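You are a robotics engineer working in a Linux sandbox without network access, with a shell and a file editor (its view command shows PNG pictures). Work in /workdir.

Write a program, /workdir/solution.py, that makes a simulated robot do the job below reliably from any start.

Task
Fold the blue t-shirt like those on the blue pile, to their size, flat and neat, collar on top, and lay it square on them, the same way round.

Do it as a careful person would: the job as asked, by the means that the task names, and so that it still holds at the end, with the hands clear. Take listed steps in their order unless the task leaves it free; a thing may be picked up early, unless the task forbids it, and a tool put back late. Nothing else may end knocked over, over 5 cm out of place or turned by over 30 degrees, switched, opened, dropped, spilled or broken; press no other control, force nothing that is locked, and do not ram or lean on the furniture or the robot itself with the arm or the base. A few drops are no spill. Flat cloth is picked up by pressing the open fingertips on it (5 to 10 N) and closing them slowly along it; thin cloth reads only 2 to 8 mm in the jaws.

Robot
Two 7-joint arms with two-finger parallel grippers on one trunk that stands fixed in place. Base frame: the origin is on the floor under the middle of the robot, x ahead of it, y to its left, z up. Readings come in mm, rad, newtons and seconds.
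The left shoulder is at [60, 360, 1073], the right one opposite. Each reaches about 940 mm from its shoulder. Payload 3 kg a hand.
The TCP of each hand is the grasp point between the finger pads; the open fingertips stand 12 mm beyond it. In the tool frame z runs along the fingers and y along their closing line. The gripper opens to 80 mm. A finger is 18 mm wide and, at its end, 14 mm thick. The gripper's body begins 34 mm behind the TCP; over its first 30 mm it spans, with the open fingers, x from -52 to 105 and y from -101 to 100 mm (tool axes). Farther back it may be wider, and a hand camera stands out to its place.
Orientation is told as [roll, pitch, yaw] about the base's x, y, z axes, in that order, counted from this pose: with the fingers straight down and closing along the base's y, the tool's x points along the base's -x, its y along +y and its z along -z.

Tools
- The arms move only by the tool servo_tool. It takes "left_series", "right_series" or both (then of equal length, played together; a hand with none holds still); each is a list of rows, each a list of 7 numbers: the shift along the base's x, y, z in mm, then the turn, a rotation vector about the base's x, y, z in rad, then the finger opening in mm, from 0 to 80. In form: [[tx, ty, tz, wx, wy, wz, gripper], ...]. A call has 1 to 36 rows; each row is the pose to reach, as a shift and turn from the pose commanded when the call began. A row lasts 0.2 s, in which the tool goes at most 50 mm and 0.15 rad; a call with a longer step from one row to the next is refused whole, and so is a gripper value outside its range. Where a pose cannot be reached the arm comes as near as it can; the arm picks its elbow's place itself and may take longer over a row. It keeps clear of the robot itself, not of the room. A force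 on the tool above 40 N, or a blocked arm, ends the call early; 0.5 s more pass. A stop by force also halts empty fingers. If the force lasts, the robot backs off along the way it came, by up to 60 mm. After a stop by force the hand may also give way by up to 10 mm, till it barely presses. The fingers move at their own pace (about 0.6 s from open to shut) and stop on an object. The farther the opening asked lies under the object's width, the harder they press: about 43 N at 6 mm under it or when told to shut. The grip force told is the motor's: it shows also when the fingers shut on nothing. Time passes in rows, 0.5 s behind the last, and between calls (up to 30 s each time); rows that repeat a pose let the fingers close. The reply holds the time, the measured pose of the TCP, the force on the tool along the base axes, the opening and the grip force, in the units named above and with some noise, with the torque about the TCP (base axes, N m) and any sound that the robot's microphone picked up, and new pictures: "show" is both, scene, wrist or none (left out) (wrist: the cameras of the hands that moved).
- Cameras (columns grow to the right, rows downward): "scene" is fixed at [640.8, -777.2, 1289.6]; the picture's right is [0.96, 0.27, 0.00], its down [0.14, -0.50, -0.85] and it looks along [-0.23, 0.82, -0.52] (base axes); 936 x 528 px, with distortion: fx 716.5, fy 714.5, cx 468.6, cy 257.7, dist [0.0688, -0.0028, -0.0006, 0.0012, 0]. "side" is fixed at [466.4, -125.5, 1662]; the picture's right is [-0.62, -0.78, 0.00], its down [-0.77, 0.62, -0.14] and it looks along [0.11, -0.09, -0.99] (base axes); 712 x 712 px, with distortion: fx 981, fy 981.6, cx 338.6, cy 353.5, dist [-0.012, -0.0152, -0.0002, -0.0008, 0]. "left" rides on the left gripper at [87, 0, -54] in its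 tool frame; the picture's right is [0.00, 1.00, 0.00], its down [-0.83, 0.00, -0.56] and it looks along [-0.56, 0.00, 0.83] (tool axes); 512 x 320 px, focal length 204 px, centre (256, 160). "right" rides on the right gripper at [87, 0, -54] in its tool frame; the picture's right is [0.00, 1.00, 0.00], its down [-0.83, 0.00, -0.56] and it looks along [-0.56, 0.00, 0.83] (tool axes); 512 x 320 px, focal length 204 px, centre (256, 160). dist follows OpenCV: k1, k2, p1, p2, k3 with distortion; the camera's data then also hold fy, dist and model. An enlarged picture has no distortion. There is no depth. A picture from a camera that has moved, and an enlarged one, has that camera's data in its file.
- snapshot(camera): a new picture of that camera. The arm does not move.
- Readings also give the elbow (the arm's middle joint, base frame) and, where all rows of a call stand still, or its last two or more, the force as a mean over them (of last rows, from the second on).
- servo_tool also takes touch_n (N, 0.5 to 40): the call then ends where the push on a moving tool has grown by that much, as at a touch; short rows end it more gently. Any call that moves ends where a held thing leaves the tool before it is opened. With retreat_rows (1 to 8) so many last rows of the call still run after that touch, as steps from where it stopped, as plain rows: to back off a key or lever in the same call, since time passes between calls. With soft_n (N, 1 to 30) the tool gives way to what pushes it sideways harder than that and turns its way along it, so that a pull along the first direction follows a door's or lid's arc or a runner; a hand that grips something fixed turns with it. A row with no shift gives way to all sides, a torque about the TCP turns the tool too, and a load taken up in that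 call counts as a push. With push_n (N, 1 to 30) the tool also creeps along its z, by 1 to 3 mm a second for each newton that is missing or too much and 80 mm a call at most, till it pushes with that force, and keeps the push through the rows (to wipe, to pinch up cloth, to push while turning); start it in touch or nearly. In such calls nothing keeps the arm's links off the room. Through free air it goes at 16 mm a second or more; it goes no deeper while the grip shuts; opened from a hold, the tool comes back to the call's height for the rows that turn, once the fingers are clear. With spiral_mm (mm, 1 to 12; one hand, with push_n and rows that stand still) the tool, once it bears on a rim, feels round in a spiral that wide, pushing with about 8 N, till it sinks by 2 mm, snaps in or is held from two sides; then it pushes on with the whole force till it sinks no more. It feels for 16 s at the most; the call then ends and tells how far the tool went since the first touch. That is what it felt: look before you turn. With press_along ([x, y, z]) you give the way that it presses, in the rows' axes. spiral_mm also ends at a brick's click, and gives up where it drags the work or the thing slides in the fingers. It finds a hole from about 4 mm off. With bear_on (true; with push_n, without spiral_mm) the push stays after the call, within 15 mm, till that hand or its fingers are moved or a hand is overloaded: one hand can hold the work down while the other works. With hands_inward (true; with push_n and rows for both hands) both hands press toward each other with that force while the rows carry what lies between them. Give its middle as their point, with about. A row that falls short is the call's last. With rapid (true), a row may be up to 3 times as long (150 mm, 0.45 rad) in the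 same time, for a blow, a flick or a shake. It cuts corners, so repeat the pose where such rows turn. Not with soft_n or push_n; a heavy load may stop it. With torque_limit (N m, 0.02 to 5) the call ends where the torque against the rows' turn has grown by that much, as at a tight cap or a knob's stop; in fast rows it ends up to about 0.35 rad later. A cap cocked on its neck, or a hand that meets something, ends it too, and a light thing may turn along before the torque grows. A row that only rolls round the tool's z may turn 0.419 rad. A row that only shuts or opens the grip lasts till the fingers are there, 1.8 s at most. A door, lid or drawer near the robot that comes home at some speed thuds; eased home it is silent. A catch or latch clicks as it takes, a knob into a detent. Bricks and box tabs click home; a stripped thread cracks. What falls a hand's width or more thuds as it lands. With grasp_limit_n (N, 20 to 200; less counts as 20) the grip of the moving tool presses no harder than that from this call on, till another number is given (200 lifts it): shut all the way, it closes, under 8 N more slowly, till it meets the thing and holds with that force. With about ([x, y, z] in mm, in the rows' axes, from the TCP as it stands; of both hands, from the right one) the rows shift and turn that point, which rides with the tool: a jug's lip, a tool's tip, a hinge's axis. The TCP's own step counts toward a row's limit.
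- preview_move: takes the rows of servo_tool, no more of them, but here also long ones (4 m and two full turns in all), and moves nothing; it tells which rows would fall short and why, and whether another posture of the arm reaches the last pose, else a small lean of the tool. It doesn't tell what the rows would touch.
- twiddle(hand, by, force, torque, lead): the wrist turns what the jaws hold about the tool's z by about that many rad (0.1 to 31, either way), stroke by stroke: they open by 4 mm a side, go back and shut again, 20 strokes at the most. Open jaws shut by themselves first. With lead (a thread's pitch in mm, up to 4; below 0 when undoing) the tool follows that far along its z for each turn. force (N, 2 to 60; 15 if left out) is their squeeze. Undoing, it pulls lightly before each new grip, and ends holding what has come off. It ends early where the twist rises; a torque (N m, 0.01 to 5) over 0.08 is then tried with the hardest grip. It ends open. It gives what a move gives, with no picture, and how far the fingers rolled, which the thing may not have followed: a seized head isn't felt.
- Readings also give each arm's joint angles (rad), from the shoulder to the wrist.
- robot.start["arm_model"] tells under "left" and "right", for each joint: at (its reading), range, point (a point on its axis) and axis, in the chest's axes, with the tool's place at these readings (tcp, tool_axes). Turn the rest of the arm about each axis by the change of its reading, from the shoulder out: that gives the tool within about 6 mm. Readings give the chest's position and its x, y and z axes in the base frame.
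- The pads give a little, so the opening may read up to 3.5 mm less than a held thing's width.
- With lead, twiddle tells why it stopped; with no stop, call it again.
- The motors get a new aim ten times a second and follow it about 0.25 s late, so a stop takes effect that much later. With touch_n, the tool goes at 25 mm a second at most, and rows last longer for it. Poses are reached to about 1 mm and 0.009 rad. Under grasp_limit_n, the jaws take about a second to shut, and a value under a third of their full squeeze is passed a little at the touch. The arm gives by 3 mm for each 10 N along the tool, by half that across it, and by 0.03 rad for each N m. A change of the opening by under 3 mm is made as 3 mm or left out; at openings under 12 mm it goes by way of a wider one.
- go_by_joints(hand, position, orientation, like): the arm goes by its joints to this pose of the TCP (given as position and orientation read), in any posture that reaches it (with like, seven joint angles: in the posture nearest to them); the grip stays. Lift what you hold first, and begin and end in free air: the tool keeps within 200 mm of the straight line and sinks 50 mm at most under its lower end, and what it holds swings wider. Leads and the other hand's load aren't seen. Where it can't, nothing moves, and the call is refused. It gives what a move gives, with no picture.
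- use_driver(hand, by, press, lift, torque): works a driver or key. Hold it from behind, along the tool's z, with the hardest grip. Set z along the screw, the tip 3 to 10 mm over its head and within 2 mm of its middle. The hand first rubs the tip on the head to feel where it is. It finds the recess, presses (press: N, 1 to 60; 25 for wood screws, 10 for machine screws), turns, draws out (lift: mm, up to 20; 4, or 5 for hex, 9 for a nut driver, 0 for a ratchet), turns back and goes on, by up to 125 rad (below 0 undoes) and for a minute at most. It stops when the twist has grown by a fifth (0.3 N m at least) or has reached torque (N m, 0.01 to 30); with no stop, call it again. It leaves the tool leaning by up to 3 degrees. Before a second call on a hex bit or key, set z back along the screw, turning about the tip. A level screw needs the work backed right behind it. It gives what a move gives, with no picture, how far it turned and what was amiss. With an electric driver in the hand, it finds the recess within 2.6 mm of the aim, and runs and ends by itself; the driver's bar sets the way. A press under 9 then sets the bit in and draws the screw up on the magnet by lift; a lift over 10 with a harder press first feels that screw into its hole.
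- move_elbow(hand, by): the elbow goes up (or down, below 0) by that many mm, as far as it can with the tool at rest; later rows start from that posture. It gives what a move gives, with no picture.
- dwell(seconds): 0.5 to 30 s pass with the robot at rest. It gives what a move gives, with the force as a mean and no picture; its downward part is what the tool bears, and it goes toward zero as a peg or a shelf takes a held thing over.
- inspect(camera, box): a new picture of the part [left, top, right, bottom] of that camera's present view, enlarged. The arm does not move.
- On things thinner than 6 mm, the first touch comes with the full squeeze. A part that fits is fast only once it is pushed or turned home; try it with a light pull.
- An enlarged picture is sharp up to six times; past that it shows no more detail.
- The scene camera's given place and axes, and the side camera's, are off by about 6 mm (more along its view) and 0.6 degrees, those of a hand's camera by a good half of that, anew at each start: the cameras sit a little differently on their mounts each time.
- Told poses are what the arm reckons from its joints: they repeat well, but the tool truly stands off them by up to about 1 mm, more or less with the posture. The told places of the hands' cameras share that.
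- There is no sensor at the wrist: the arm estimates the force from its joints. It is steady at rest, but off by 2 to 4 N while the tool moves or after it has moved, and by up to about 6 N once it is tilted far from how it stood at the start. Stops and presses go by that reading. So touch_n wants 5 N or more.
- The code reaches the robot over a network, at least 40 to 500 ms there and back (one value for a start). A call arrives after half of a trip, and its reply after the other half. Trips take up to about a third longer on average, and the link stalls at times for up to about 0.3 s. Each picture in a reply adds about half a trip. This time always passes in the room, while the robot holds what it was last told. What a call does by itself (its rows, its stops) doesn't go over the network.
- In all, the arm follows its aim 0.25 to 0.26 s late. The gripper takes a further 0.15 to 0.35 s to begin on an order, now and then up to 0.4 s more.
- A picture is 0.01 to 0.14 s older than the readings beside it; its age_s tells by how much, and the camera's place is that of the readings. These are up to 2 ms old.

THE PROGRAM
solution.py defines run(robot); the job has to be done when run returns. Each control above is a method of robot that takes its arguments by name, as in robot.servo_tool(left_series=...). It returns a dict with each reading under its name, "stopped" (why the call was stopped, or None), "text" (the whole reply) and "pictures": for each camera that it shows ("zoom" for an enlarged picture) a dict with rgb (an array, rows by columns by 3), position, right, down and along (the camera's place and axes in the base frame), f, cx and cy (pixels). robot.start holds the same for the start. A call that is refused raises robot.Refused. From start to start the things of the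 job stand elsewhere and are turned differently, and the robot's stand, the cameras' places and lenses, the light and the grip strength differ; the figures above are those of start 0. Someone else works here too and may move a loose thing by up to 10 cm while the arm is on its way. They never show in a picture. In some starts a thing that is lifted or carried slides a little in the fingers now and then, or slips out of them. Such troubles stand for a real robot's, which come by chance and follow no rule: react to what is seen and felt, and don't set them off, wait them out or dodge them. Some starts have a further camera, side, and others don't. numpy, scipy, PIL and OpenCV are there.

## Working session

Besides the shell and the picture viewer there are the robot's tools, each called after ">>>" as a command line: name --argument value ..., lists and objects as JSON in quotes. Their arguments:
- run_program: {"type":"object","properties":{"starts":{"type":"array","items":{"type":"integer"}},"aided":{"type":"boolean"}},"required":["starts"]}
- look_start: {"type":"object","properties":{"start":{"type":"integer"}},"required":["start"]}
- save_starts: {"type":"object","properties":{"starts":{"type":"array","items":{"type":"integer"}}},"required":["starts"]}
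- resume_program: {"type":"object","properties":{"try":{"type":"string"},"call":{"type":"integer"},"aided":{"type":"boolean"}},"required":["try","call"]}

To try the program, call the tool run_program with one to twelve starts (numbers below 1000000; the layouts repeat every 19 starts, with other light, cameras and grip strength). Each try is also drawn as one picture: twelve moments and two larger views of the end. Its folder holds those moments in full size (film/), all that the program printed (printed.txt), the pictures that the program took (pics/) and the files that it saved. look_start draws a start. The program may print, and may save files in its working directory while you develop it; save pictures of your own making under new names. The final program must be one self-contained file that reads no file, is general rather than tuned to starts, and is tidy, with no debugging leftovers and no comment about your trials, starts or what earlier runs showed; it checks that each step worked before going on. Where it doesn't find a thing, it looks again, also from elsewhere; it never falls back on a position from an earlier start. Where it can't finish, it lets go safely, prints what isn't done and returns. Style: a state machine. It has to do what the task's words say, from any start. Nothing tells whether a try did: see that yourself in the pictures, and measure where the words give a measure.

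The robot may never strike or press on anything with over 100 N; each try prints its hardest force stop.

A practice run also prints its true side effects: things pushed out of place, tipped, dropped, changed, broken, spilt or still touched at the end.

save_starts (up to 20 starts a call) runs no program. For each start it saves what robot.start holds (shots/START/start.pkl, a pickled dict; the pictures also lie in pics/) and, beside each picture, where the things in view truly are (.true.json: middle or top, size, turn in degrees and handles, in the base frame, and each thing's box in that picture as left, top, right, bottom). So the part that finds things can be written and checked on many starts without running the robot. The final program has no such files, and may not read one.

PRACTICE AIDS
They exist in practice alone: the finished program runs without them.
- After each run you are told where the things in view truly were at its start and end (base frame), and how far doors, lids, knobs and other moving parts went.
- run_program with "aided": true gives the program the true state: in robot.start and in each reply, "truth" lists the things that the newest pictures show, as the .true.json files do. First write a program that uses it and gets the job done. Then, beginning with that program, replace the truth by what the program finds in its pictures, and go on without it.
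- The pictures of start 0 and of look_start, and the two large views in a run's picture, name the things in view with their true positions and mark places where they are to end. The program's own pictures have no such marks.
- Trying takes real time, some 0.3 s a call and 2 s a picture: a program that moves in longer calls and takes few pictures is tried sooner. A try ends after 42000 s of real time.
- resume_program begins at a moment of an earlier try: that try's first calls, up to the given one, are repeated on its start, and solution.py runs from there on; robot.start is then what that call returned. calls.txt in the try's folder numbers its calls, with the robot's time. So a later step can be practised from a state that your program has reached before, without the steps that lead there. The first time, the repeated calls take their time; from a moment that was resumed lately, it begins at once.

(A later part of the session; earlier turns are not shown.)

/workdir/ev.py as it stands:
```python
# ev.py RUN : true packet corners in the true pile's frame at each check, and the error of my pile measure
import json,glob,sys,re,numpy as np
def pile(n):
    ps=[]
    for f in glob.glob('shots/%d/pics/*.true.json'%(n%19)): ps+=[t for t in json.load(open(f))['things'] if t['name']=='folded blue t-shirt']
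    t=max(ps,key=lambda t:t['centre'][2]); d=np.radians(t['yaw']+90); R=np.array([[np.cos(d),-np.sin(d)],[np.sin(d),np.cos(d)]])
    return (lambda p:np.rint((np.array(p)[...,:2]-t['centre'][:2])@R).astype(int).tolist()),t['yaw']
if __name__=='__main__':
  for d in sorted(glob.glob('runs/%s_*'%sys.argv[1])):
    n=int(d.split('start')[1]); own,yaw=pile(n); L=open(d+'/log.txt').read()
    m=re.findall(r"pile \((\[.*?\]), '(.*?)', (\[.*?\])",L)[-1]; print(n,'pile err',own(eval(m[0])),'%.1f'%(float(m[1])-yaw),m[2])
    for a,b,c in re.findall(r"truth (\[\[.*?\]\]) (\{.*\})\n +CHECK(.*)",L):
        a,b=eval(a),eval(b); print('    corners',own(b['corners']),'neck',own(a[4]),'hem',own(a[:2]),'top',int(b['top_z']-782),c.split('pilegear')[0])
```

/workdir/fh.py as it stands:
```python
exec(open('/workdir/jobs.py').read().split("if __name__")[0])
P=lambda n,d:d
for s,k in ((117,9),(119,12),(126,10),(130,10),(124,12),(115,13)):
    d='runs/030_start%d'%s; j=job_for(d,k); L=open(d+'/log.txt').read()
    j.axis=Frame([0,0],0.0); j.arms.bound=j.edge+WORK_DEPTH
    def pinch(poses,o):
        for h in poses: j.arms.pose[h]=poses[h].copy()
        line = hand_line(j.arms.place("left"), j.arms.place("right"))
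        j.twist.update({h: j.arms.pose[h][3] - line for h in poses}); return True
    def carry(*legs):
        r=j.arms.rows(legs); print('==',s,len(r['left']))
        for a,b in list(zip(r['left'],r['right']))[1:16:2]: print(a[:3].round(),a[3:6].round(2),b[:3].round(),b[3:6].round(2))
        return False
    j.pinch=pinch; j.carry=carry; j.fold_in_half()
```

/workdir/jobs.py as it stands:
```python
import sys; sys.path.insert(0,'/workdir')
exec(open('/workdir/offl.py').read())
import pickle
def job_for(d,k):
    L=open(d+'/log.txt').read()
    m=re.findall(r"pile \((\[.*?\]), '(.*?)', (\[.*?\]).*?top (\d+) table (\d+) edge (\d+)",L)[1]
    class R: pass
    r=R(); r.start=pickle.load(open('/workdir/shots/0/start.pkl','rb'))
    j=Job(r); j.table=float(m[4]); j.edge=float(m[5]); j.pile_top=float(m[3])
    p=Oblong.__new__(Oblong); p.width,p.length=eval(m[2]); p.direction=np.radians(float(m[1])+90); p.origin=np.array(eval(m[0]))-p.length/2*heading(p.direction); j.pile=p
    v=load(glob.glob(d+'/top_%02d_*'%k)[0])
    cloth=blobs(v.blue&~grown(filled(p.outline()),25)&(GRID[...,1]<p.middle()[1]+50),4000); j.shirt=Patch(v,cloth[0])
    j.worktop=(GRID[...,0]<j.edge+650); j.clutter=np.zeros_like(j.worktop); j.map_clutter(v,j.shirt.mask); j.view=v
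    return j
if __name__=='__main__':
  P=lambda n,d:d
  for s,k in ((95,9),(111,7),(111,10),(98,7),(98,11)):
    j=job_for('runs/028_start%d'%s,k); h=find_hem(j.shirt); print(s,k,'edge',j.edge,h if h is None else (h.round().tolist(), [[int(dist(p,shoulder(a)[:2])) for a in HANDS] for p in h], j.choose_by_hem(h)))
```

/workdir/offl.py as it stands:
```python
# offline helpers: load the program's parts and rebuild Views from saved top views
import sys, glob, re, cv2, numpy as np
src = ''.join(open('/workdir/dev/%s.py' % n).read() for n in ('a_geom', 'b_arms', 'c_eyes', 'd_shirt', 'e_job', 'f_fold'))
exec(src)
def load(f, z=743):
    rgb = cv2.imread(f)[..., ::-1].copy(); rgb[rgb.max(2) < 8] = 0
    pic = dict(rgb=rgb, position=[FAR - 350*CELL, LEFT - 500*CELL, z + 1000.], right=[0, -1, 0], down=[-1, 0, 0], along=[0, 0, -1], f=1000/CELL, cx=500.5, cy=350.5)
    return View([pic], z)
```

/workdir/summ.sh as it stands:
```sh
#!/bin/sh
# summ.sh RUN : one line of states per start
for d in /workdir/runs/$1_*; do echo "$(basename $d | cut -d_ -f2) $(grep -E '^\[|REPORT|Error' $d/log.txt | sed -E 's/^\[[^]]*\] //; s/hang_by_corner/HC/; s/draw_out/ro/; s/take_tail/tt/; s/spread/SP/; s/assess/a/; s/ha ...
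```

```bash
cd /workdir && grep -n -E "Traceback|Error|^\[|SIDES" /tmp/fk/log.txt | head -40; timeout 300 python3 fh.py 2>&1 | tail -20; python3 -c "
for s in range(133,152): print(s, s%19, end='; ')"
```

```text
1:[0/0 #0] survey
2:[3/19 #7] find_pile
5:[6/39 #19] assess
8:[7/43 #23] fold_sides
14:[8/76 #39] fold_sides
20:[10/111 #55] fold_sides
21:[10/111 #55] fold_in_half
24:   SIDES [93, 94]
26:[10/132 #65] take_packet
31:[13/139 #73] begin_anew
32:[13/139 #73] assess
34:[14/143 #77] hang_by_corner
35:[14/143 #77] draw_out
38:[14/162 #83] take_tail
41:[15/169 #89] draw_out
44:[15/193 #95] take_tail
46:[16/196 #99] spread
50:[16/217 #106] assess
53:[17/223 #111] hang_by_corner
54:[17/223 #111] draw_out
57:[18/242 #117] take_tail
60:[19/249 #123] draw_out
63:[19/273 #129] take_tail
65:[20/276 #133] spread
69:[20/297 #140] assess
[ 394. -258.  849.] [-1.51  0.01 -0.22] [ 402. -403.  849.] [ 1.63 -0.01  0.22]
[ 440. -256.  849.] [-1.51  0.01 -0.22] [ 448. -400.  849.] [ 1.63 -0.01  0.22]
== 124 18
[437. -90. 766.] [-1.6  -0.01 -0.22] [ 433. -241.  766.] [1.55 0.01 0.22]
[389. -90. 778.] [-1.58 -0.   -0.22] [ 388. -242.  778.] [1.56 0.   0.22]
[342. -91. 789.] [-1.57  0.   -0.22] [ 342. -242.  789.] [ 1.57 -0.24  0.12]
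[332. -91. 814.] [-1.56  0.   -0.22] [ 333. -243.  814.] [ 1.58 -0.3   0.09]
[368. -90. 842.] [-1.56  0.   -0.22] [ 369. -242.  842.] [ 1.58 -0.16  0.16]
[414. -90. 850.] [-1.56  0.   -0.22] [ 415. -242.  850.] [ 1.58 -0.    0.22]
[460. -89. 850.] [-1.56  0.   -0.22] [ 462. -241.  850.] [ 1.58 -0.    0.22]
[507. -89. 850.] [-1.56  0.   -0.22] [ 509. -241.  850.] [ 1.58 -0.    0.22]
== 115 16
[ 369. -103.  771.] [-1.57  0.   -0.22] [ 369. -258.  771.] [ 1.57 -0.1   0.19]
[ 329. -102.  787.] [-1.58 -0.   -0.22] [ 327. -258.  787.] [ 1.56 -0.32  0.1 ]
[ 322. -101.  814.] [-1.58 -0.   -0.22] [ 320. -258.  814.] [ 1.56 -0.37  0.07]
[ 358. -102.  842.] [-1.58 -0.   -0.22] [ 356. -258.  842.] [ 1.56 -0.23  0.14]
[ 404. -102.  850.] [-1.58 -0.   -0.22] [ 402. -259.  850.] [ 1.56 -0.03  0.21]
[ 451. -103.  850.] [-1.58 -0.   -0.22] [ 449. -260.  850.] [1.56 0.   0.22]
[ 498. -104.  850.] [-1.58 -0.   -0.22] [ 496. -260.  850.] [1.56 0.   0.22]
[ 545. -104.  850.] [-1.58 -0.   -0.22] [ 543. -261.  850.] [1.56 0.   0.22]
133 0; 134 1; 135 2; 136 3; 137 4; 138 5; 139 6; 140 7; 141 8; 142 9; 143 10; 144 11; 145 12; 146 13; 147 14; 148 15; 149 16; 150 17; 151 18; 
```

>>> run_program --starts '[133,135,136,138,139,140,142,143,145,147,149,150]' --aided true

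```text
start 133: the program ran to its end; ended at 1241 s after 392 calls; force stops 0; side effects: none; picture: runs/034_start133/film.png
truly, at the start (base frame, mm): blue t-shirt middle [603.0, -240.0, 762.0], its own corners (two of the hem, then the upper outer ends) [[551.0, -262.0, 743.0], [607.0, -234.0, 742.0], [634.0, -303.0, 741.0], [561.0, -124.0, 742.0]], the middle of its top edge [649.0, -206.0, 742.0], 22% lying open; yellow cloth middle [706.0, -567.0, 761.0], its own corners [[640.0, -506.0, 741.0], [594.0, -568.0, 761.0], [812.0, -644.0, 743.0], [751.0, -455.0, 743.0]], 24% lying open; red pilot middle [538.0, 272.0, 758.0], turned -90.0 degrees
truly, at the end (base frame, mm): blue t-shirt middle [569.0, -259.0, 747.0], its own corners (two of the hem, then the upper outer ends) [[791.0, -368.0, 742.0], [642.0, -148.0, 772.0], [491.0, -106.0, 741.0], [549.0, -409.0, 741.0]], the middle of its top edge [419.0, -275.0, 704.0], 66% lying open; black engine middle [503.0, 482.0, 757.0], turned -96.0 degrees

start 135: the program ran to its end; ended at 511 s after 181 calls; force stops 0; side effects: none; picture: runs/034_start135/film.png
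truly, at the start (base frame, mm): blue t-shirt middle [562.0, 8.0, 762.0], its own corners (two of the hem, then the upper outer ends) [[510.0, -12.0, 743.0], [567.0, 13.0, 742.0], [590.0, -56.0, 741.0], [526.0, 125.0, 742.0]], the middle of its top edge [610.0, 39.0, 742.0], 22% lying open; yellow cloth middle [655.0, -367.0, 761.0], its own corners [[590.0, -306.0, 741.0], [544.0, -368.0, 761.0], [762.0, -444.0, 743.0], [701.0, -256.0, 743.0]], 24% lying open; folded blue t-shirt middle [685.0, 255.0, 771.0], turned -111.0 degrees; folded blue t-shirt middle [694.0, 258.0, 750.0], turned -114.0 degrees; red pilot middle [488.0, 472.0, 758.0], turned -90.0 degrees; blue pilot middle [628.0, 472.0, 758.0], turned -90.0 degrees; wing thumb nut middle [558.0, 522.0, 746.0], turned -90.0 degrees; wing strut middle [740.0, 475.0, 792.0], turned -90.0 degrees
truly, at the end (base frame, mm): blue t-shirt middle [681.0, 260.0, 795.0], its own corners (two of the hem, then the upper outer ends) [[782.0, 267.0, 792.0], [771.0, 202.0, 795.0], [725.0, 280.0, 786.0], [722.0, 250.0, 797.0]], the middle of its top edge [777.0, 223.0, 793.0], 28% lying open; red tail fin middle [478.0, 562.0, 768.0], turned -82.0 degrees; black engine middle [453.0, 682.0, 757.0], turned -96.0 degrees; red pilot middle [488.0, 472.0, 758.0], turned -90.0 degrees; wing thumb nut middle [558.0, 582.0, 746.0], turned -90.0 degrees; wing thumb nut middle [558.0, 522.0, 746.0], turned -90.0 degrees; brass sleeve middle [628.0, 582.0, 762.0], turned -90.0 degrees

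start 136: the program ran to its end; ended at 383 s after 140 calls; force stops 0; side effects: none; picture: runs/034_start136/film.png
truly, at the start (base frame, mm): blue t-shirt middle [614.0, -239.0, 762.0], its own corners (two of the hem, then the upper outer ends) [[573.0, -277.0, 743.0], [616.0, -232.0, 742.0], [664.0, -288.0, 741.0], [537.0, -143.0, 741.0]], the middle of its top edge [647.0, -192.0, 742.0], 22% lying open; folded blue t-shirt middle [492.0, 58.0, 771.0], turned -90.0 degrees; folded blue t-shirt middle [502.0, 61.0, 750.0], turned -93.0 degrees; wing strut middle [690.0, 225.0, 792.0], turned -90.0 degrees; yellow cloth middle [606.0, -617.0, 761.0], its own corners [[540.0, -556.0, 741.0], [494.0, -618.0, 761.0], [712.0, -694.0, 743.0], [651.0, -505.0, 743.0]], 24% lying open; blue pilot middle [578.0, 222.0, 758.0], turned -90.0 degrees; wing strut middle [690.0, 263.0, 792.0], turned -90.0 degrees; red pilot middle [438.0, 222.0, 758.0], turned -90.0 degrees; wooden propeller middle [644.0, 282.0, 768.0], turned -90.0 degrees; brass sleeve middle [578.0, 282.0, 762.0], turned -90.0 degrees; wing strut middle [690.0, 301.0, 792.0], turned -90.0 degrees; strut block middle [668.0, 282.0, 755.0], turned -90.0 degrees; wing thumb nut middle [508.0, 272.0, 746.0], turned -90.0 degrees; wing strut middle [690.0, 339.0, 792.0], turned -90.0 degrees; brass sleeve middle [578.0, 332.0, 762.0], turned -90.0 degrees
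truly, at the end (base frame, mm): blue t-shirt middle [478.0, 60.0, 797.0], its own corners (two of the hem, then the upper outer ends) [[571.0, 94.0, 796.0], [558.0, 32.0, 794.0], [486.0, 14.0, 799.0], [452.0, 117.0, 799.0]], the middle of its top edge [584.0, 72.0, 788.0], 27% lying open; biplane fuselage middle [568.0, 527.0, 812.0], turned -90.0 degrees; yellow cloth middle [606.0, -617.0, 761.0], its own corners [[540.0, -556.0, 741.0], [494.0, -618.0, 761.0], [712.0, -694.0, 743.0], [651.0, -505.0, 743.0]], 24% lying open; black engine middle [403.0, 432.0, 757.0], turned -96.0 degrees

start 138: the program ran to its end; ended at 559 s after 181 calls; force stops 0; side effects: none; picture: runs/034_start138/film.png
truly, at the start (base frame, mm): blue t-shirt middle [550.0, -214.0, 762.0], its own corners (two of the hem, then the upper outer ends) [[496.0, -227.0, 743.0], [555.0, -209.0, 742.0], [570.0, -281.0, 741.0], [528.0, -93.0, 742.0]], the middle of its top edge [602.0, -188.0, 742.0], 22% lying open; folded blue t-shirt middle [516.0, 126.0, 771.0], turned -110.0 degrees; folded blue t-shirt middle [525.0, 129.0, 750.0], turned -113.0 degrees; yellow cloth middle [606.0, -517.0, 761.0], its own corners [[540.0, -456.0, 741.0], [494.0, -518.0, 761.0], [712.0, -594.0, 743.0], [651.0, -405.0, 743.0]], 24% lying open; blue pilot middle [578.0, 322.0, 758.0], turned -90.0 degrees; red pilot middle [438.0, 322.0, 758.0], turned -90.0 degrees; wing strut middle [690.0, 325.0, 792.0], turned -90.0 degrees; wing thumb nut middle [508.0, 372.0, 746.0], turned -90.0 degrees; brass sleeve middle [578.0, 382.0, 762.0], turned -90.0 degrees; wing strut middle [690.0, 363.0, 792.0], turned -90.0 degrees; wooden propeller middle [644.0, 382.0, 768.0], turned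 -90.0 degrees; strut block middle [668.0, 382.0, 755.0], turned -90.0 degrees; wing strut middle [690.0, 401.0, 792.0], turned -90.0 degrees
truly, at the end (base frame, mm): blue t-shirt middle [509.0, 129.0, 795.0], its own corners (two of the hem, then the upper outer ends) [[606.0, 125.0, 791.0], [568.0, 76.0, 792.0], [505.0, 107.0, 791.0], [536.0, 156.0, 788.0]], the middle of its top edge [612.0, 90.0, 783.0], 28% lying open; biplane fuselage middle [568.0, 627.0, 812.0], turned -90.0 degrees; black engine middle [403.0, 532.0, 757.0], turned -96.0 degrees; yellow cloth middle [606.0, -517.0, 761.0], its own corners [[540.0, -456.0, 741.0], [494.0, -518.0, 761.0], [712.0, -594.0, 743.0], [651.0, -405.0, 743.0]], 24% lying open

start 139: the program ran to its end; ended at 638 s after 207 calls; force stops 0; side effects: none; picture: runs/034_start139/film.png
truly, at the start (base frame, mm): blue t-shirt middle [505.0, 0.0, 762.0], its own corners (two of the hem, then the upper outer ends) [[450.0, -8.0, 743.0], [510.0, 4.0, 742.0], [519.0, -69.0, 741.0], [495.0, 123.0, 741.0]], the middle of its top edge [559.0, 21.0, 742.0], 22% lying open; folded blue t-shirt middle [579.0, 271.0, 771.0], turned -62.0 degrees; folded blue t-shirt middle [585.0, 276.0, 750.0], turned -64.0 degrees; yellow cloth middle [556.0, -367.0, 761.0], its own corners [[490.0, -306.0, 741.0], [444.0, -368.0, 761.0], [662.0, -444.0, 743.0], [601.0, -255.0, 743.0]], 24% lying open; wing strut middle [640.0, 475.0, 792.0], turned -90.0 degrees; blue pilot middle [528.0, 472.0, 758.0], turned -90.0 degrees; wing strut middle [640.0, 513.0, 792.0], turned -90.0 degrees
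truly, at the end (base frame, mm): blue t-shirt middle [580.0, 263.0, 796.0], its own corners (two of the hem, then the upper outer ends) [[653.0, 306.0, 805.0], [660.0, 274.0, 793.0], [608.0, 236.0, 792.0], [573.0, 312.0, 790.0]], the middle of its top edge [667.0, 299.0, 786.0], 26% lying open; brass sleeve middle [528.0, 582.0, 762.0], turned -90.0 degrees; brass sleeve middle [528.0, 532.0, 762.0], turned -90.0 degrees; wing thumb nut middle [458.0, 582.0, 746.0], turned -90.0 degrees; red tail fin middle [378.0, 562.0, 768.0], turned -82.0 degrees; wing strut middle [640.0, 589.0, 792.0], turned -90.0 degrees; wooden propeller middle [594.0, 532.0, 768.0], turned -90.0 degrees; wing thumb nut middle [458.0, 522.0, 746.0], turned -90.0 degrees; wing strut middle [640.0, 551.0, 792.0], turned -90.0 degrees; black engine middle [353.0, 682.0, 757.0], turned -96.0 degrees; red pilot middle [388.0, 472.0, 758.0], turned -90.0 degrees; wing strut middle [640.0, 513.0, 792.0], turned -90.0 degrees; blue pilot middle [528.0, 472.0, 758.0], turned -90.0 degrees; biplane fuselage middle [518.0, 777.0, 812.0], turned -90.0 degrees; wing strut middle [640.0, 475.0, 792.0], turned -90.0 degrees

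start 140: the program ran to its end; ended at 825 s after 287 calls; force stops 0; side effects: none; picture: runs/034_start140/film.png
truly, at the start (base frame, mm): blue t-shirt middle [636.0, -189.0, 762.0], its own corners (two of the hem, then the upper outer ends) [[589.0, -219.0, 743.0], [639.0, -182.0, 742.0], [677.0, -245.0, 741.0], [577.0, -81.0, 742.0]], the middle of its top edge [677.0, -147.0, 742.0], 22% lying open; folded blue t-shirt middle [703.0, 115.0, 771.0], turned -75.0 degrees; folded blue t-shirt middle [713.0, 128.0, 750.0], turned -78.0 degrees; blue pilot middle [628.0, 272.0, 758.0], turned -90.0 degrees; wing strut middle [740.0, 275.0, 792.0], turned -90.0 degrees; yellow cloth middle [656.0, -567.0, 761.0], its own corners [[590.0, -506.0, 741.0], [544.0, -568.0, 761.0], [762.0, -644.0, 743.0], [701.0, -455.0, 743.0]], 24% lying open; red pilot middle [488.0, 272.0, 758.0], turned -90.0 degrees; wing strut middle [740.0, 313.0, 792.0], turned -90.0 degrees
truly, at the end (base frame, mm): blue t-shirt middle [691.0, 115.0, 794.0], its own corners (two of the hem, then the upper outer ends) [[775.0, 183.0, 789.0], [774.0, 119.0, 801.0], [726.0, 127.0, 786.0], [694.0, 156.0, 786.0]], the middle of its top edge [797.0, 138.0, 785.0], 29% lying open; black engine middle [453.0, 482.0, 757.0], turned -96.0 degrees; biplane fuselage middle [618.0, 577.0, 812.0], turned -90.0 degrees

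start 142: the program ran to its end; ended at 500 s after 190 calls; force stops 0; side effects: none; picture: runs/034_start142/film.png
truly, at the start (base frame, mm): blue t-shirt middle [538.0, 11.0, 762.0], its own corners (two of the hem, then the upper outer ends) [[488.0, -14.0, 743.0], [542.0, 17.0, 742.0], [573.0, -50.0, 741.0], [490.0, 125.0, 742.0]], the middle of its top edge [583.0, 48.0, 742.0], 22% lying open; folded blue t-shirt middle [628.0, 299.0, 771.0], turned -63.0 degrees; yellow cloth middle [605.0, -317.0, 761.0], its own corners [[540.0, -256.0, 741.0], [494.0, -318.0, 761.0], [712.0, -394.0, 743.0], [651.0, -205.0, 743.0]], 24% lying open; folded blue t-shirt middle [635.0, 304.0, 750.0], turned -66.0 degrees; wing strut middle [690.0, 525.0, 792.0], turned -90.0 degrees; blue pilot middle [578.0, 522.0, 758.0], turned -90.0 degrees; wing strut middle [690.0, 563.0, 792.0], turned -90.0 degrees; wooden propeller middle [644.0, 582.0, 768.0], turned -90.0 degrees; brass sleeve middle [578.0, 582.0, 762.0], turned -90.0 degrees; wing thumb nut middle [508.0, 572.0, 746.0], turned -90.0 degrees; wing strut middle [690.0, 601.0, 792.0], turned -90.0 degrees; strut block middle [668.0, 582.0, 755.0], turned -90.0 degrees
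truly, at the end (base frame, mm): blue t-shirt middle [740.0, -29.0, 756.0], its own corners (two of the hem, then the upper outer ends) [[820.0, -16.0, 760.0], [815.0, -45.0, 748.0], [754.0, -82.0, 749.0], [709.0, 16.0, 765.0]], the middle of its top edge [851.0, -8.0, 746.0], 25% lying open; red pilot middle [438.0, 522.0, 758.0], turned -90.0 degrees; black engine middle [403.0, 732.0, 757.0], turned -96.0 degrees; blue pilot middle [578.0, 522.0, 758.0], turned -90.0 degrees

start 143: the program ran to its end; ended at 652 s after 216 calls; force stops 0; side effects: none; picture: runs/034_start143/film.png
truly, at the start (base frame, mm): blue t-shirt middle [611.0, -176.0, 762.0], its own corners (two of the hem, then the upper outer ends) [[567.0, -210.0, 743.0], [614.0, -170.0, 742.0], [657.0, -230.0, 741.0], [543.0, -74.0, 742.0]], the middle of its top edge [648.0, -132.0, 742.0], 22% lying open; folded blue t-shirt middle [736.0, 150.0, 771.0], turned -118.0 degrees; yellow cloth middle [706.0, -517.0, 761.0], its own corners [[640.0, -456.0, 741.0], [594.0, -518.0, 761.0], [812.0, -594.0, 743.0], [751.0, -405.0, 743.0]], 24% lying open; folded blue t-shirt middle [745.0, 154.0, 750.0], turned -120.0 degrees; red pilot middle [538.0, 322.0, 758.0], turned -90.0 degrees; blue pilot middle [678.0, 322.0, 758.0], turned -90.0 degrees
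truly, at the end (base frame, mm): blue t-shirt middle [723.0, 158.0, 796.0], its own corners (two of the hem, then the upper outer ends) [[817.0, 158.0, 795.0], [796.0, 95.0, 802.0], [693.0, 106.0, 791.0], [755.0, 165.0, 795.0]], the middle of its top edge [811.0, 106.0, 788.0], 27% lying open; black engine middle [503.0, 532.0, 757.0], turned -96.0 degrees

start 145: the program ran to its end; ended at 552 s after 172 calls; force stops 0; side effects: none; picture: runs/034_start145/film.png
truly, at the start (base frame, mm): blue t-shirt middle [718.0, -219.0, 762.0], its own corners (two of the hem, then the upper outer ends) [[664.0, -233.0, 743.0], [723.0, -214.0, 742.0], [738.0, -286.0, 741.0], [696.0, -98.0, 742.0]], the middle of its top edge [769.0, -193.0, 742.0], 22% lying open; folded blue t-shirt middle [743.0, 154.0, 771.0], turned -65.0 degrees; red pilot middle [588.0, 322.0, 758.0], turned -90.0 degrees; folded blue t-shirt middle [750.0, 160.0, 750.0], turned -68.0 degrees; yellow cloth middle [755.0, -517.0, 761.0], its own corners [[690.0, -456.0, 741.0], [644.0, -518.0, 761.0], [862.0, -594.0, 743.0], [801.0, -406.0, 743.0]], 24% lying open; blue pilot middle [728.0, 322.0, 758.0], turned -90.0 degrees; wing thumb nut middle [658.0, 372.0, 746.0], turned -90.0 degrees; red tail fin middle [578.0, 412.0, 768.0], turned -82.0 degrees
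truly, at the end (base frame, mm): blue t-shirt middle [735.0, 156.0, 795.0], its own corners (two of the hem, then the upper outer ends) [[808.0, 214.0, 792.0], [824.0, 188.0, 793.0], [778.0, 170.0, 787.0], [697.0, 210.0, 791.0]], the middle of its top edge [828.0, 197.0, 789.0], 28% lying open; black engine middle [553.0, 532.0, 757.0], turned -96.0 degrees

start 147: the program ran to its end; ended at 627 s after 216 calls; force stops 0; side effects: none; picture: runs/034_start147/film.png
truly, at the start (base frame, mm): blue t-shirt middle [475.0, 61.0, 762.0], its own corners (two of the hem, then the upper outer ends) [[426.0, 36.0, 743.0], [479.0, 67.0, 742.0], [511.0, 1.0, 741.0], [426.0, 174.0, 741.0]], the middle of its top edge [519.0, 98.0, 742.0], 22% lying open; folded blue t-shirt middle [386.0, 326.0, 771.0], turned -98.0 degrees; folded blue t-shirt middle [396.0, 322.0, 750.0], turned -101.0 degrees; yellow cloth middle [505.0, -317.0, 761.0], its own corners [[440.0, -256.0, 741.0], [394.0, -318.0, 761.0], [612.0, -394.0, 743.0], [551.0, -205.0, 743.0]], 24% lying open; wing strut middle [590.0, 525.0, 792.0], turned -90.0 degrees; blue pilot middle [478.0, 522.0, 758.0], turned -90.0 degrees; wing strut middle [590.0, 563.0, 792.0], turned -90.0 degrees; wooden propeller middle [544.0, 582.0, 768.0], turned -90.0 degrees; brass sleeve middle [478.0, 582.0, 762.0], turned -90.0 degrees; wing thumb nut middle [408.0, 572.0, 746.0], turned -90.0 degrees; wing strut middle [590.0, 601.0, 792.0], turned -90.0 degrees; strut block middle [568.0, 582.0, 755.0], turned -90.0 degrees; brass sleeve middle [478.0, 632.0, 762.0], turned -90.0 degrees; wing strut middle [590.0, 639.0, 792.0], turned -90.0 degrees
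truly, at the end (base frame, mm): blue t-shirt middle [376.0, 333.0, 795.0], its own corners (two of the hem, then the upper outer ends) [[468.0, 364.0, 793.0], [465.0, 302.0, 791.0], [401.0, 268.0, 791.0], [370.0, 360.0, 798.0]], the middle of its top edge [482.0, 333.0, 784.0], 27% lying open; wing strut middle [590.0, 601.0, 792.0], turned -90.0 degrees; wooden propeller middle [544.0, 582.0, 768.0], turned -90.0 degrees; wing strut middle [590.0, 563.0, 792.0], turned -90.0 degrees; wing strut middle [590.0, 639.0, 792.0], turned -90.0 degrees; brass sleeve middle [478.0, 582.0, 762.0], turned -90.0 degrees; brass sleeve middle [478.0, 632.0, 762.0], turned -90.0 degrees; wing strut middle [590.0, 525.0, 792.0], turned -90.0 degrees; blue pilot middle [478.0, 522.0, 758.0], turned -90.0 degrees; wing thumb nut middle [408.0, 572.0, 746.0], turned -90.0 degrees; wing thumb nut middle [408.0, 632.0, 746.0], turned -90.0 degrees; red tail fin middle [328.0, 612.0, 768.0], turned -82.0 degrees; red pilot middle [338.0, 522.0, 758.0], turned -90.0 degrees; strut block middle [568.0, 582.0, 755.0], turned -90.0 degrees

start 149: the program ran to its end; ended at 702 s after 220 calls; force stops 0; side effects: none; picture: runs/034_start149/film.png
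truly, at the start (base frame, mm): blue t-shirt middle [583.0, -279.0, 762.0], its own corners (two of the hem, then the upper outer ends) [[536.0, -308.0, 743.0], [586.0, -272.0, 742.0], [624.0, -336.0, 741.0], [525.0, -170.0, 742.0]], the middle of its top edge [624.0, -238.0, 742.0], 22% lying open; folded blue t-shirt middle [534.0, -9.0, 771.0], turned -112.0 degrees; folded blue t-shirt middle [544.0, -5.0, 750.0], turned -115.0 degrees; wing strut middle [690.0, 175.0, 792.0], turned -90.0 degrees; blue pilot middle [578.0, 172.0, 758.0], turned -90.0 degrees; wing strut middle [690.0, 213.0, 792.0], turned -90.0 degrees; red pilot middle [438.0, 172.0, 758.0], turned -90.0 degrees; wooden propeller middle [644.0, 232.0, 768.0], turned -90.0 degrees; brass sleeve middle [578.0, 232.0, 762.0], turned -90.0 degrees; wing thumb nut middle [508.0, 222.0, 746.0], turned -90.0 degrees; wing strut middle [690.0, 251.0, 792.0], turned -90.0 degrees; strut block middle [668.0, 232.0, 755.0], turned -90.0 degrees; brass sleeve middle [578.0, 282.0, 762.0], turned -90.0 degrees; yellow cloth middle [606.0, -667.0, 761.0], its own corners [[540.0, -606.0, 741.0], [494.0, -668.0, 761.0], [712.0, -744.0, 743.0], [651.0, -555.0, 743.0]], 24% lying open; wing strut middle [690.0, 289.0, 792.0], turned -90.0 degrees; red tail fin middle [428.0, 262.0, 768.0], turned -82.0 degrees
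truly, at the end (base frame, mm): blue t-shirt middle [524.0, -1.0, 797.0], its own corners (two of the hem, then the upper outer ends) [[590.0, -15.0, 797.0], [565.0, -55.0, 790.0], [564.0, 14.0, 791.0], [588.0, 34.0, 798.0]], the middle of its top edge [633.0, -40.0, 782.0], 28% lying open; biplane fuselage middle [568.0, 477.0, 812.0], turned -90.0 degrees; yellow cloth middle [606.0, -667.0, 761.0], its own corners [[540.0, -606.0, 741.0], [494.0, -668.0, 761.0], [712.0, -744.0, 743.0], [651.0, -555.0, 743.0]], 24% lying open

start 150: the program ran to its end; ended at 1022 s after 349 calls; force stops 0; side effects: none; picture: runs/034_start150/film.png
truly, at the start (base frame, mm): blue t-shirt middle [636.0, -92.0, 762.0], its own corners (two of the hem, then the upper outer ends) [[583.0, -108.0, 743.0], [641.0, -87.0, 742.0], [660.0, -158.0, 741.0], [609.0, 28.0, 741.0]], the middle of its top edge [687.0, -64.0, 742.0], 22% lying open; folded blue t-shirt middle [743.0, 128.0, 771.0], turned -81.0 degrees; folded blue t-shirt middle [754.0, 139.0, 750.0], turned -84.0 degrees; red pilot middle [538.0, 372.0, 758.0], turned -90.0 degrees; blue pilot middle [678.0, 372.0, 758.0], turned -90.0 degrees; wing thumb nut middle [608.0, 422.0, 746.0], turned -90.0 degrees; yellow cloth middle [706.0, -467.0, 761.0], its own corners [[640.0, -406.0, 741.0], [594.0, -468.0, 761.0], [812.0, -544.0, 743.0], [751.0, -355.0, 743.0]], 24% lying open; wing strut middle [790.0, 375.0, 792.0], turned -90.0 degrees; brass sleeve middle [678.0, 432.0, 762.0], turned -90.0 degrees; red tail fin middle [528.0, 462.0, 768.0], turned -82.0 degrees; wooden propeller middle [744.0, 432.0, 768.0], turned -90.0 degrees; wing strut middle [790.0, 413.0, 792.0], turned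 -90.0 degrees; wing thumb nut middle [608.0, 482.0, 746.0], turned -90.0 degrees; brass sleeve middle [678.0, 482.0, 762.0], turned -90.0 degrees; strut block middle [768.0, 432.0, 755.0], turned -90.0 degrees; wing strut middle [790.0, 451.0, 792.0], turned -90.0 degrees
truly, at the end (base frame, mm): blue t-shirt middle [733.0, 131.0, 797.0], its own corners (two of the hem, then the upper outer ends) [[823.0, 176.0, 789.0], [826.0, 137.0, 787.0], [796.0, 137.0, 805.0], [726.0, 155.0, 793.0]], the middle of its top edge [822.0, 159.0, 806.0], 28% lying open; black engine middle [503.0, 582.0, 757.0], turned -96.0 degrees; red tail fin middle [528.0, 462.0, 768.0], turned -82.0 degrees
```

```bash
cd /workdir && ./summ.sh 034 && python3 ev.py 034
```

```text
start133   a HC ro tt SP a HC ro tt SP a HEM SIDE a HEM LA a FS FS FS FS FS FH ANEW a SP a SP recover a HC ro tt ro tt SP a SP a HEM LA a FS FS FS FS FS FH ANEW a SP recover a HC ro tt ro tt SP a SP a SP a SP a HEM  [8370/1196 #382]
   !! #176 stopped in row 2 (right hand): the held thing left the tool; the commanded pose is now the measured one
   !! #301 stopped in row 5 (right hand): the held thing left the tool; the commanded pose is now the measured one
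start135   a HC ro tt ro tt SP a SP a HEM LA a SP a HEM LA a FS FS FS FH TP PUT check REPORT Done: the shirt lies folded on the pile.  [5169/500 #175]
start136   a HC ro tt ro tt SP a HEM LA a FS FS FS FH TP PUT check REPORT Done: the shirt lies folded on the pile.  [4269/366 #132]
start138   a HC ro tt SP a HC ro tt SP a HEM LA a SP a HEM LA a FS FS FS FH TP PUT check REPORT Done: the shirt lies folded on the pile.  [5663/545 #173]
   !! #166 stopped in row 8 (left hand): the held thing left the tool; the commanded pose is now the measured one
start139   a HC ro tt ro tt ro tt SP a SP a HEM SIDE a HEM LA a SP a HEM LA a FS FS FS FH TP PUT check REPORT Done: the shirt lies folded on the pile.  [6039/628 #201]
start140   a HC ro tt ro tt SP a HEM LA a FS FS FS FH TP ANEW a HC ro tt ro tt ro tt SP a SP a HEM SIDE a HEM LA a FS FS FS FH TP PUT check REPORT Done: the shirt lies folded on the pile.  [6600/814 #281]
start142   a HC ro tt SP recover a HC ro tt SP a SP a HEM LA a SP a HEM LA a FS FS FS FH TP  REPORT Not done: the pile of folded shirts was not found.  [5122/477 #172]
   !! #38 stopped in row 5 (left hand): the held thing left the tool; the commanded pose is now the measured one
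start143   a HC ro tt SP a HC ro tt ro tt ro tt SP a SP a SP a SP a HEM LA a FS FS FS FH TP PUT check REPORT Done: the shirt lies folded on the pile.  [6072/640 #210]
start145   a HC ro tt ro tt SP a SP a HEM LA a FS FS FS FH FH FH TP PUT check REPORT Done: the shirt lies folded on the pile.  [5284/540 #166]
start147   a HC ro tt SP a SP a SP a HEM recover a HC ro tt ro tt ro tt SP a HEM LA a FS FS FS FH TP PUT check REPORT Done: the shirt lies folded on the pile.  [5980/616 #210]
   !! #77 stopped in row 3 (right hand): the held thing left the tool; the commanded pose is now the measured one
start149   a HC ro tt SP recover a HC ro tt SP a SP a SP a HEM SIDE a HEM LA a FS FS FS FH FH TP PUT check REPORT Done: the shirt lies folded on the pile.  [6150/687 #213]
   !! #38 left hand out of reach, approached as far as the arm can: row 21 (row 21: the arm would meet the other arm; short by 17.0 mm and 0.017 rad)
   !! #40 left hand out of reach, approached as far as the arm can: row 21 (row 21: the arm would meet the other arm; short by 17.0 mm and 0.017 rad)
   !! #47 stopped in row 8 (left hand): the held thing left the tool; the commanded pose is now the measured one
start150   a HC ro tt SP a HEM SIDE a HEM LA a SP a HEM LA a FS FS FS FH TP PUT check clear_pile recover a HC ro tt ro tt SP a SP a HEM SIDE a HEM SIDE a HEM LA a FS FS FS FH TP PUT check  [7655/1011 #343]
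133 pile err [2, 0] -0.1 [181, 221]
135 pile err [2, 1] -0.4 [183, 221]
    corners [[-99, -89], [93, -94], [95, 99], [-100, 94]] neck [97, 3] hem [[86, 46], [99, -19]] top 36  along [0, 5] across [13, 7]
136 pile err [2, -1] -0.5 [180, 218]
    corners [[-101, 94], [-110, -87], [90, -92], [90, 90]] neck [92, 14] hem [[79, 36], [66, -26]] top 37  along [-11, -8] across [8, 6]
138 pile err [3, 6] -0.4 [180, 220]
    corners [[-104, -84], [100, -92], [103, 88], [-97, 91]] neck [103, -1] hem [[85, 30], [66, -29]] top 33  along [-3, 2] across [7, 10]
139 pile err [0, -1] -0.9 [178, 215]
    corners [[-90, 90], [-105, -85], [93, -106], [106, 76]] neck [91, -17] hem [[82, -4], [73, -35]] top 39  along [-9, 2] across [-1, 17]
140 pile err [0, 1] -0.2 [181, 221]
    corners [[-107, 94], [-106, -90], [90, -98], [89, 101]] neck [97, -2] hem [[87, 47], [70, -15]] top 32  along [-8, 1] across [15, 11]
142 pile err [0, -2] -0.5 [182, 222]
143 pile err [-3, 6] 0.6 [177, 217]
    corners [[-106, -92], [92, -87], [84, 91], [-117, 77]] neck [87, -4] hem [[68, 45], [79, -20]] top 37  along [-8, -1] across [5, 4]
145 pile err [-6, 7] -0.6 [180, 219]
    corners [[-105, 92], [-100, -86], [86, -110], [96, 89]] neck [95, 3] hem [[84, 27], [88, -3]] top 39  along [-2, 1] across [7, 20]
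147 pile err [0, 0] -0.1 [179, 217]
    corners [[-102, -87], [104, -72], [82, 103], [-112, 88]] neck [94, 20] hem [[76, 49], [82, -13]] top 35  along [-11, 2] across [18, 3]
149 pile err [3, -3] -0.3 [181, 223]
    corners [[-114, -82], [92, -88], [110, 78], [-104, 95]] neck [103, 8] hem [[54, 15], [46, -31]] top 42  along [-8, 7] across [6, 9]
150 pile err [-11, 2] -1.1 [179, 216]
    corners [[-99, 89], [-106, -82], [84, -109], [88, 97]] neck [95, 6] hem [[97, 36], [87, -9]] top 36  along [-2, -1] across [9, 21]
    corners [[-118, 76], [-90, -83], [81, -105], [97, 92]] neck [83, 18] hem [[87, 35], [83, -4]] top 43  along [-6, 2] across [27, 15]
```

```bash
cd /workdir && for d in runs/034_*; do echo "== $d"; grep -E "oblong|SIDES|COLLAR|CHECK|REPORT|begin_anew" $d/log.txt | cut -c1-200; done
```

```text
== runs/034_start133
   oblong L 409 W 176 out 43 fill 1.00 [493, -241] 0.04 88/-92 89/-87 87/-87 88/-86 87/-86 119/-88 122/-88 gear None
[4261/453 #149] begin_anew
   oblong L 432 W 171 out 17 fill 0.94 [462, -232] 0.06 91/-79 85/-81 81/-84 81/-89 81/-87 84/-82 102/-73 gear None
[6701/885 #290] begin_anew
== runs/034_start135
   oblong L 435 W 177 out 3 fill 0.95 [393, -44] -0.04 82/-84 87/-89 88/-91 90/-87 90/-90 87/-89 81/-85 gear None
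   SIDES [95, 84]
   oblong L 221 W 187 out 8 fill 0.89 [632, -40] -0.10 101/-95 94/-95 92/-93 91/-90 89/-88 84/-86 83/-76 gear [82, 15]
   COLLAR skew 0.06 [10, 6]
   SIDES [99, 94]
   COLLAR skew 0.04 [1, 0]
REPORT Done: the shirt lies folded on the pile.
   CHECK along [0, 5] across [13, 7]
== runs/034_start136
   oblong L 432 W 178 out 2 fill 0.95 [382, -282] -0.03 89/-90 89/-90 89/-91 90/-87 89/-85 85/-83 79/-76 gear None
   SIDES [66, 105]
   oblong L 222 W 183 out 2 fill 0.93 [496, -285] -0.21 93/-92 93/-92 92/-92 91/-92 90/-89 89/-87 89/-86 gear [86, 25]
   COLLAR skew 0.07 [12, 18]
   SIDES [93, 90]
   COLLAR skew 0.06 [-2, 17]
REPORT Done: the shirt lies folded on the pile.
   CHECK along [-11, -8] across [8, 6]
== runs/034_start138
   oblong L 430 W 172 out 2 fill 0.94 [382, -227] 0.03 77/-87 82/-83 85/-84 87/-84 86/-86 86/-87 78/-86 gear None
   SIDES [79, 101]
   oblong L 229 W 183 out 3 fill 0.88 [527, -217] -0.19 94/-95 92/-93 92/-91 91/-89 89/-87 86/-87 81/-70 gear [96, 26]
   COLLAR skew 0.09 [13, 22]
   SIDES [98, 84]
   COLLAR skew -0.01 [13, 4]
REPORT Done: the shirt lies folded on the pile.
   CHECK along [-3, 2] across [7, 10]
== runs/034_start139
   oblong L 435 W 170 out 3 fill 0.97 [375, -65] -0.01 83/-86 84/-86 83/-85 88/-85 86/-82 85/-83 79/-83 gear None
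   SIDES [87, 83]
   oblong L 215 W 175 out 3 fill 0.89 [615, -74] 0.04 90/-90 88/-88 87/-87 85/-83 82/-80 81/-79 80/-83 gear [90, 13]
   COLLAR skew 0.02 [19, -2]
   SIDES [103, 87]
   COLLAR skew -0.10 [10, -22]
REPORT Done: the shirt lies folded on the pile.
   CHECK along [-9, 2] across [-1, 17]
== runs/034_start140
   oblong L 445 W 192 out 5 fill 0.94 [394, -164] -0.04 100/-92 99/-97 94/-99 93/-98 97/-93 94/-86 88/-79 gear None
   SIDES [86, 95]
   oblong L 213 W 191 out 1 fill 0.91 [579, -155] -0.20 97/-96 96/-96 94/-96 94/-95 92/-96 95/-96 89/-94 gear [75, 19]
[3225/341 #124] begin_anew
   oblong L 446 W 183 out 2 fill 0.93 [421, -143] -0.06 90/-83 93/-90 91/-92 92/-93 92/-91 90/-88 85/-78 gear None
   SIDES [80, 94]
   oblong L 217 W 190 out 2 fill 0.88 [580, -147] -0.13 96/-96 96/-96 96/-95 94/-93 91/-90 88/-86 82/-86 gear [81, 14]
   COLLAR skew -0.03 [10, -8]
   SIDES [98, 105]
   COLLAR skew 0.03 [-5, 2]
REPORT Done: the shirt lies folded on the pile.
   CHECK along [-8, 1] across [15, 11]
== runs/034_start142
   oblong L 444 W 171 out 3 fill 0.95 [371, -35] 0.01 81/-87 84/-86 85/-85 87/-84 87/-87 84/-86 76/-82 gear None
   SIDES [87, 81]
REPORT Not done: the pile of folded shirts was not found.
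== runs/034_start143
   oblong L 428 W 174 out 3 fill 0.95 [450, -122] -0.03 84/-80 87/-84 82/-85 84/-88 87/-88 90/-88 86/-82 gear None
   SIDES [84, 92]
   oblong L 222 W 176 out 3 fill 0.91 [579, -105] -0.17 88/-88 89/-88 89/-88 88/-88 87/-87 86/-82 72/-83 gear [88, 5]
   COLLAR skew -0.05 [9, -20]
   SIDES [78, 96]
   COLLAR skew 0.01 [-3, -13]
REPORT Done: the shirt lies folded on the pile.
   CHECK along [-8, -1] across [5, 4]
== runs/034_start145
   oblong L 435 W 179 out 8 fill 0.95 [504, -172] 0.11 97/-86 94/-91 89/-90 88/-89 88/-87 88/-81 87/-77 gear None
   oblong L 433 W 182 out 6 fill 0.94 [502, -174] 0.11 97/-88 95/-91 91/-92 90/-93 87/-89 85/-84 82/-81 gear None
   oblong L 430 W 182 out 5 fill 0.94 [499, -172] 0.10 96/-90 94/-93 91/-92 91/-91 89/-89 87/-83 84/-80 gear None
   SIDES [56, 103]
   oblong L 218 W 186 out 4 fill 0.93 [604, -183] 0.04 93/-94 94/-91 92/-91 93/-89 93/-91 94/-92 84/-94 gear [88, 15]
   COLLAR skew 0.01 [15, -1]
   SIDES [95, 98]
   COLLAR skew 0.01 [4, 2]
REPORT Done: the shirt lies folded on the pile.
   CHECK along [-2, 1] across [7, 20]
== runs/034_start147
   oblong L 437 W 173 out 3 fill 0.96 [396, -29] -0.02 84/-87 88/-85 86/-84 86/-86 90/-87 87/-88 80/-83 gear None
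   SIDES [87, 94]
   oblong L 224 W 180 out 2 fill 0.88 [593, -22] -0.15 91/-92 92/-91 90/-89 86/-84 81/-83 80/-80 85/-81 gear [82, 10]
   COLLAR skew 0.04 [6, -2]
   SIDES [86, 95]
   COLLAR skew 0.08 [-1, 9]
REPORT Done: the shirt lies folded on the pile.
   CHECK along [-11, 2] across [18, 3]
== runs/034_start149
   oblong L 447 W 180 out 2 fill 0.92 [453, -335] 0.18 86/-74 90/-87 91/-91 91/-91 91/-91 89/-88 83/-83 gear None
   oblong L 443 W 182 out 2 fill 0.93 [448, -336] 0.18 88/-79 91/-89 92/-92 93/-93 92/-92 88/-89 84/-84 gear None
   SIDES [53, 129]
   oblong L 236 W 183 out 4 fill 0.89 [566, -357] 0.20 94/-93 92/-92 89/-91 87/-90 82/-86 83/-77 84/-74 gear [101, 22]
   COLLAR skew -0.11 [10, -11]
   SIDES [84, 84]
   COLLAR skew -0.05 [8, -1]
REPORT Done: the shirt lies folded on the pile.
   CHECK along [-8, 7] across [6, 9]
== runs/034_start150
   oblong L 436 W 169 out 5 fill 0.95 [464, -137] -0.03 89/-84 86/-84 82/-85 84/-84 83/-84 80/-76 74/-71 gear None
   SIDES [87, 67]
   oblong L 227 W 174 out 2 fill 0.88 [576, -116] -0.08 88/-89 89/-87 84/-86 81/-86 79/-84 85/-84 5/-83 gear [88, 13]
   COLLAR skew -0.00 [6, -5]
   SIDES [93, 95]
   CHECK along [-2, -1] across [9, 21]
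   oblong L 428 W 175 out 3 fill 0.94 [489, -159] 0.05 86/-82 90/-82 89/-86 87/-89 86/-88 83/-88 59/-80 gear None
   SIDES [95, 66]
   oblong L 210 W 178 out 5 fill 0.88 [612, -135] 0.11 95/-92 93/-91 89/-88 84/-87 77/-83 76/-81 75/-83 gear [69, 14]
   COLLAR skew 0.06 [4, 4]
   SIDES [88, 113]
   CHECK along [-6, 2] across [27, 15]
```

```bash
cd /workdir && cat ov.py | head -40; python3 ov.py 034 135 136 138 139 140 143 145 147 149 150; tail -30 runs/034_start142/log.txt; ls runs/034_start142 | tail -30
```

```text
# ov.py RUN starts : strip and packet with pinch places and expected lines
exec(open('/workdir/offl.py').read())
out=[]
for s in sys.argv[2:]:
    d='runs/%s_start%s'%(sys.argv[1],s); L=open(d+'/log.txt').read()
    m=re.search(r"look (\d+) area[^\n]*\n(?:\[[^\n]*\n)*?[^\n]*fold_in_half\n   oblong L (\d+) W (\d+) [^\[]*(\[.*?\]) (\S+).*?pinch \{'l': \((\[.*?\]).*?'r': \((\[.*?\]).*?let go \{'l': \((\[.*?\]).*?'r': \((\[.*?\]).*?look (\d+)",L,re.S)
    f=Frame(eval(m[4]),float(m[5])); Ls,W=int(m[2]),int(m[3]); row=[]
    for k,pts in ((int(m[1]),(m[6],m[7])),(int(m[10]),(m[8],m[9]))):
        im=cv2.imread(glob.glob(d+'/top_%02d_*'%k)[0]); im=cv2.convertScaleAbs(im,alpha=1.5); im=cv2.resize(im,None,fx=2,fy=2,interpolation=cv2.INTER_CUBIC)
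        px=lambda p:tuple(int(v) for v in ((np.array([FAR,LEFT])-np.asarray(p)[:2])/CELL*2)[::-1])
        for c in (1,-1): cv2.line(im,px(f.place([0,c*W/2])),px(f.place([520,c*W/2])),(0,0,255),1)
        for p in pts: cv2.circle(im,px(eval(p)),4,(0,255,255),1)
        x,y=px(f.place([245,0])); im=im[y-340:y+340,x-190:x+190].copy(); cv2.putText(im,s,(3,14),0,.5,(0,255,255),1); row.append(im)
    out.append(np.hstack(row))
while len(out)%2: out.append(out[0]*0)
cv2.imwrite('v/a.jpg',np.vstack([np.hstack(out[i:i+2]) for i in range(0,len(out),2)]),[1,90])
[4416/352 #124] fold_sides
   move_elbow right [-0.1 -0.4 -0.4  2.2 -0.2  1.3 -2.3]
   pinch {'l': ([739, 120, 754], 3.9, [-3.1, -0.0, -0.0], 0.1)}
   let go {'l': ([739, 6, 764], 3.9)}
   pinch {'r': ([741, -174, 756], 2.1, [3.1, -0.2, -0.0], -0.0)}
   let go {'r': ([741, -56, 764], 2.1)}
   look 12 area 99 gear None ([[794, 26, 756], [798, -53, 756], [520, -148, 741], [533, 130, 741], [385, -15, 743]], 0.66, 773.0)
[4626/396 #141] fold_sides
   pinch {'l': ([500, 136, 755], 3.4, [-3.1, -0.0, -0.0], 0.1)}
   let go {'l': ([481, -18, 764], 3.4)}
   pinch {'l': ([495, -172, 757], 6.1, [-3.1, 0.2, 0.0], 0.0)}
   let go {'l': ([475, -51, 764], 3.4)}
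   look 13 area 72 gear None ([[790, -27, 766], [793, -41, 752], [500, -84, 765], [513, -3, 755], [381, -20, 742]], 0.49, 783.0)
[4872/438 #157] fold_sides
[4872/438 #157] fold_in_half
   oblong L 444 W 171 out 3 fill 0.95 [371, -35] 0.01 81/-87 84/-86 85/-85 87/-84 87/-87 84/-86 76/-82 gear None
   pinch {'l': ([395, 32, 758], 2.2, [-1.5, 0.0, -0.2], 0.3), 'r': ([403, -108, 757], 5.8, [1.6, -0.0, 0.2], -0.4)}
   SIDES [87, 81]
   let go {'l': ([824, 44, 777], 2.2), 'r': ([829, -99, 777], 5.5)}
[5106/471 #167] take_packet
   move_elbow right [ 0.1 -0.4 -0.5  2.2 -0.2  1.3 -2.3]
   pile None top 778 table 739 edge 340
[5122/477 #172] find_pile
   pile None top 779 table 739 edge 340
   move_elbow left [ 0.4 -0.5  0.2  2.4 -0.3  0.8 -2.3]
   pile None top 779 table 739 edge 340
   pile None top 779 table 739 edge 340
   pile None top 779 table 739 edge 340
REPORT Not done: the pile of folded shirts was not found.
   truth [[820, -16, 760], [815, -45, 748], [754, -82, 749], [709, 16, 765], [851, -8, 746]] {'centre': [740.0, -29.0, 756.0], 'corners': [[638.0, 45.0, 762.0], [648.0, -120.0, 752.0], [848.0, -100.0, 759.0], [846.0, 53.0, 770.0]], 'top_z': 784.0, 'lies_open': 0.25}
calls.txt
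film
film.png
hang_164_left.jpg
hang_165_right.jpg
log.txt
pics
printed.txt
solution.py
top_01_start.jpg
top_02_start.jpg
top_03_start.jpg
top_04_draw_out.jpg
top_05_spread.jpg
top_06_draw_out.jpg
top_07_spread.jpg
top_08_spread.jpg
top_09_hang_by_hem.jpg
top_10_spread.jpg
top_11_hang_by_hem.jpg
top_12_fold_sides.jpg
top_13_fold_sides.jpg
top_14_fold_in_half.jpg
top_15_fold_in_half.jpg
top_16_fold_in_half.jpg
top_17_fold_in_half.jpg
top_18_fold_in_half.jpg
```

View /workdir/v/a.jpg

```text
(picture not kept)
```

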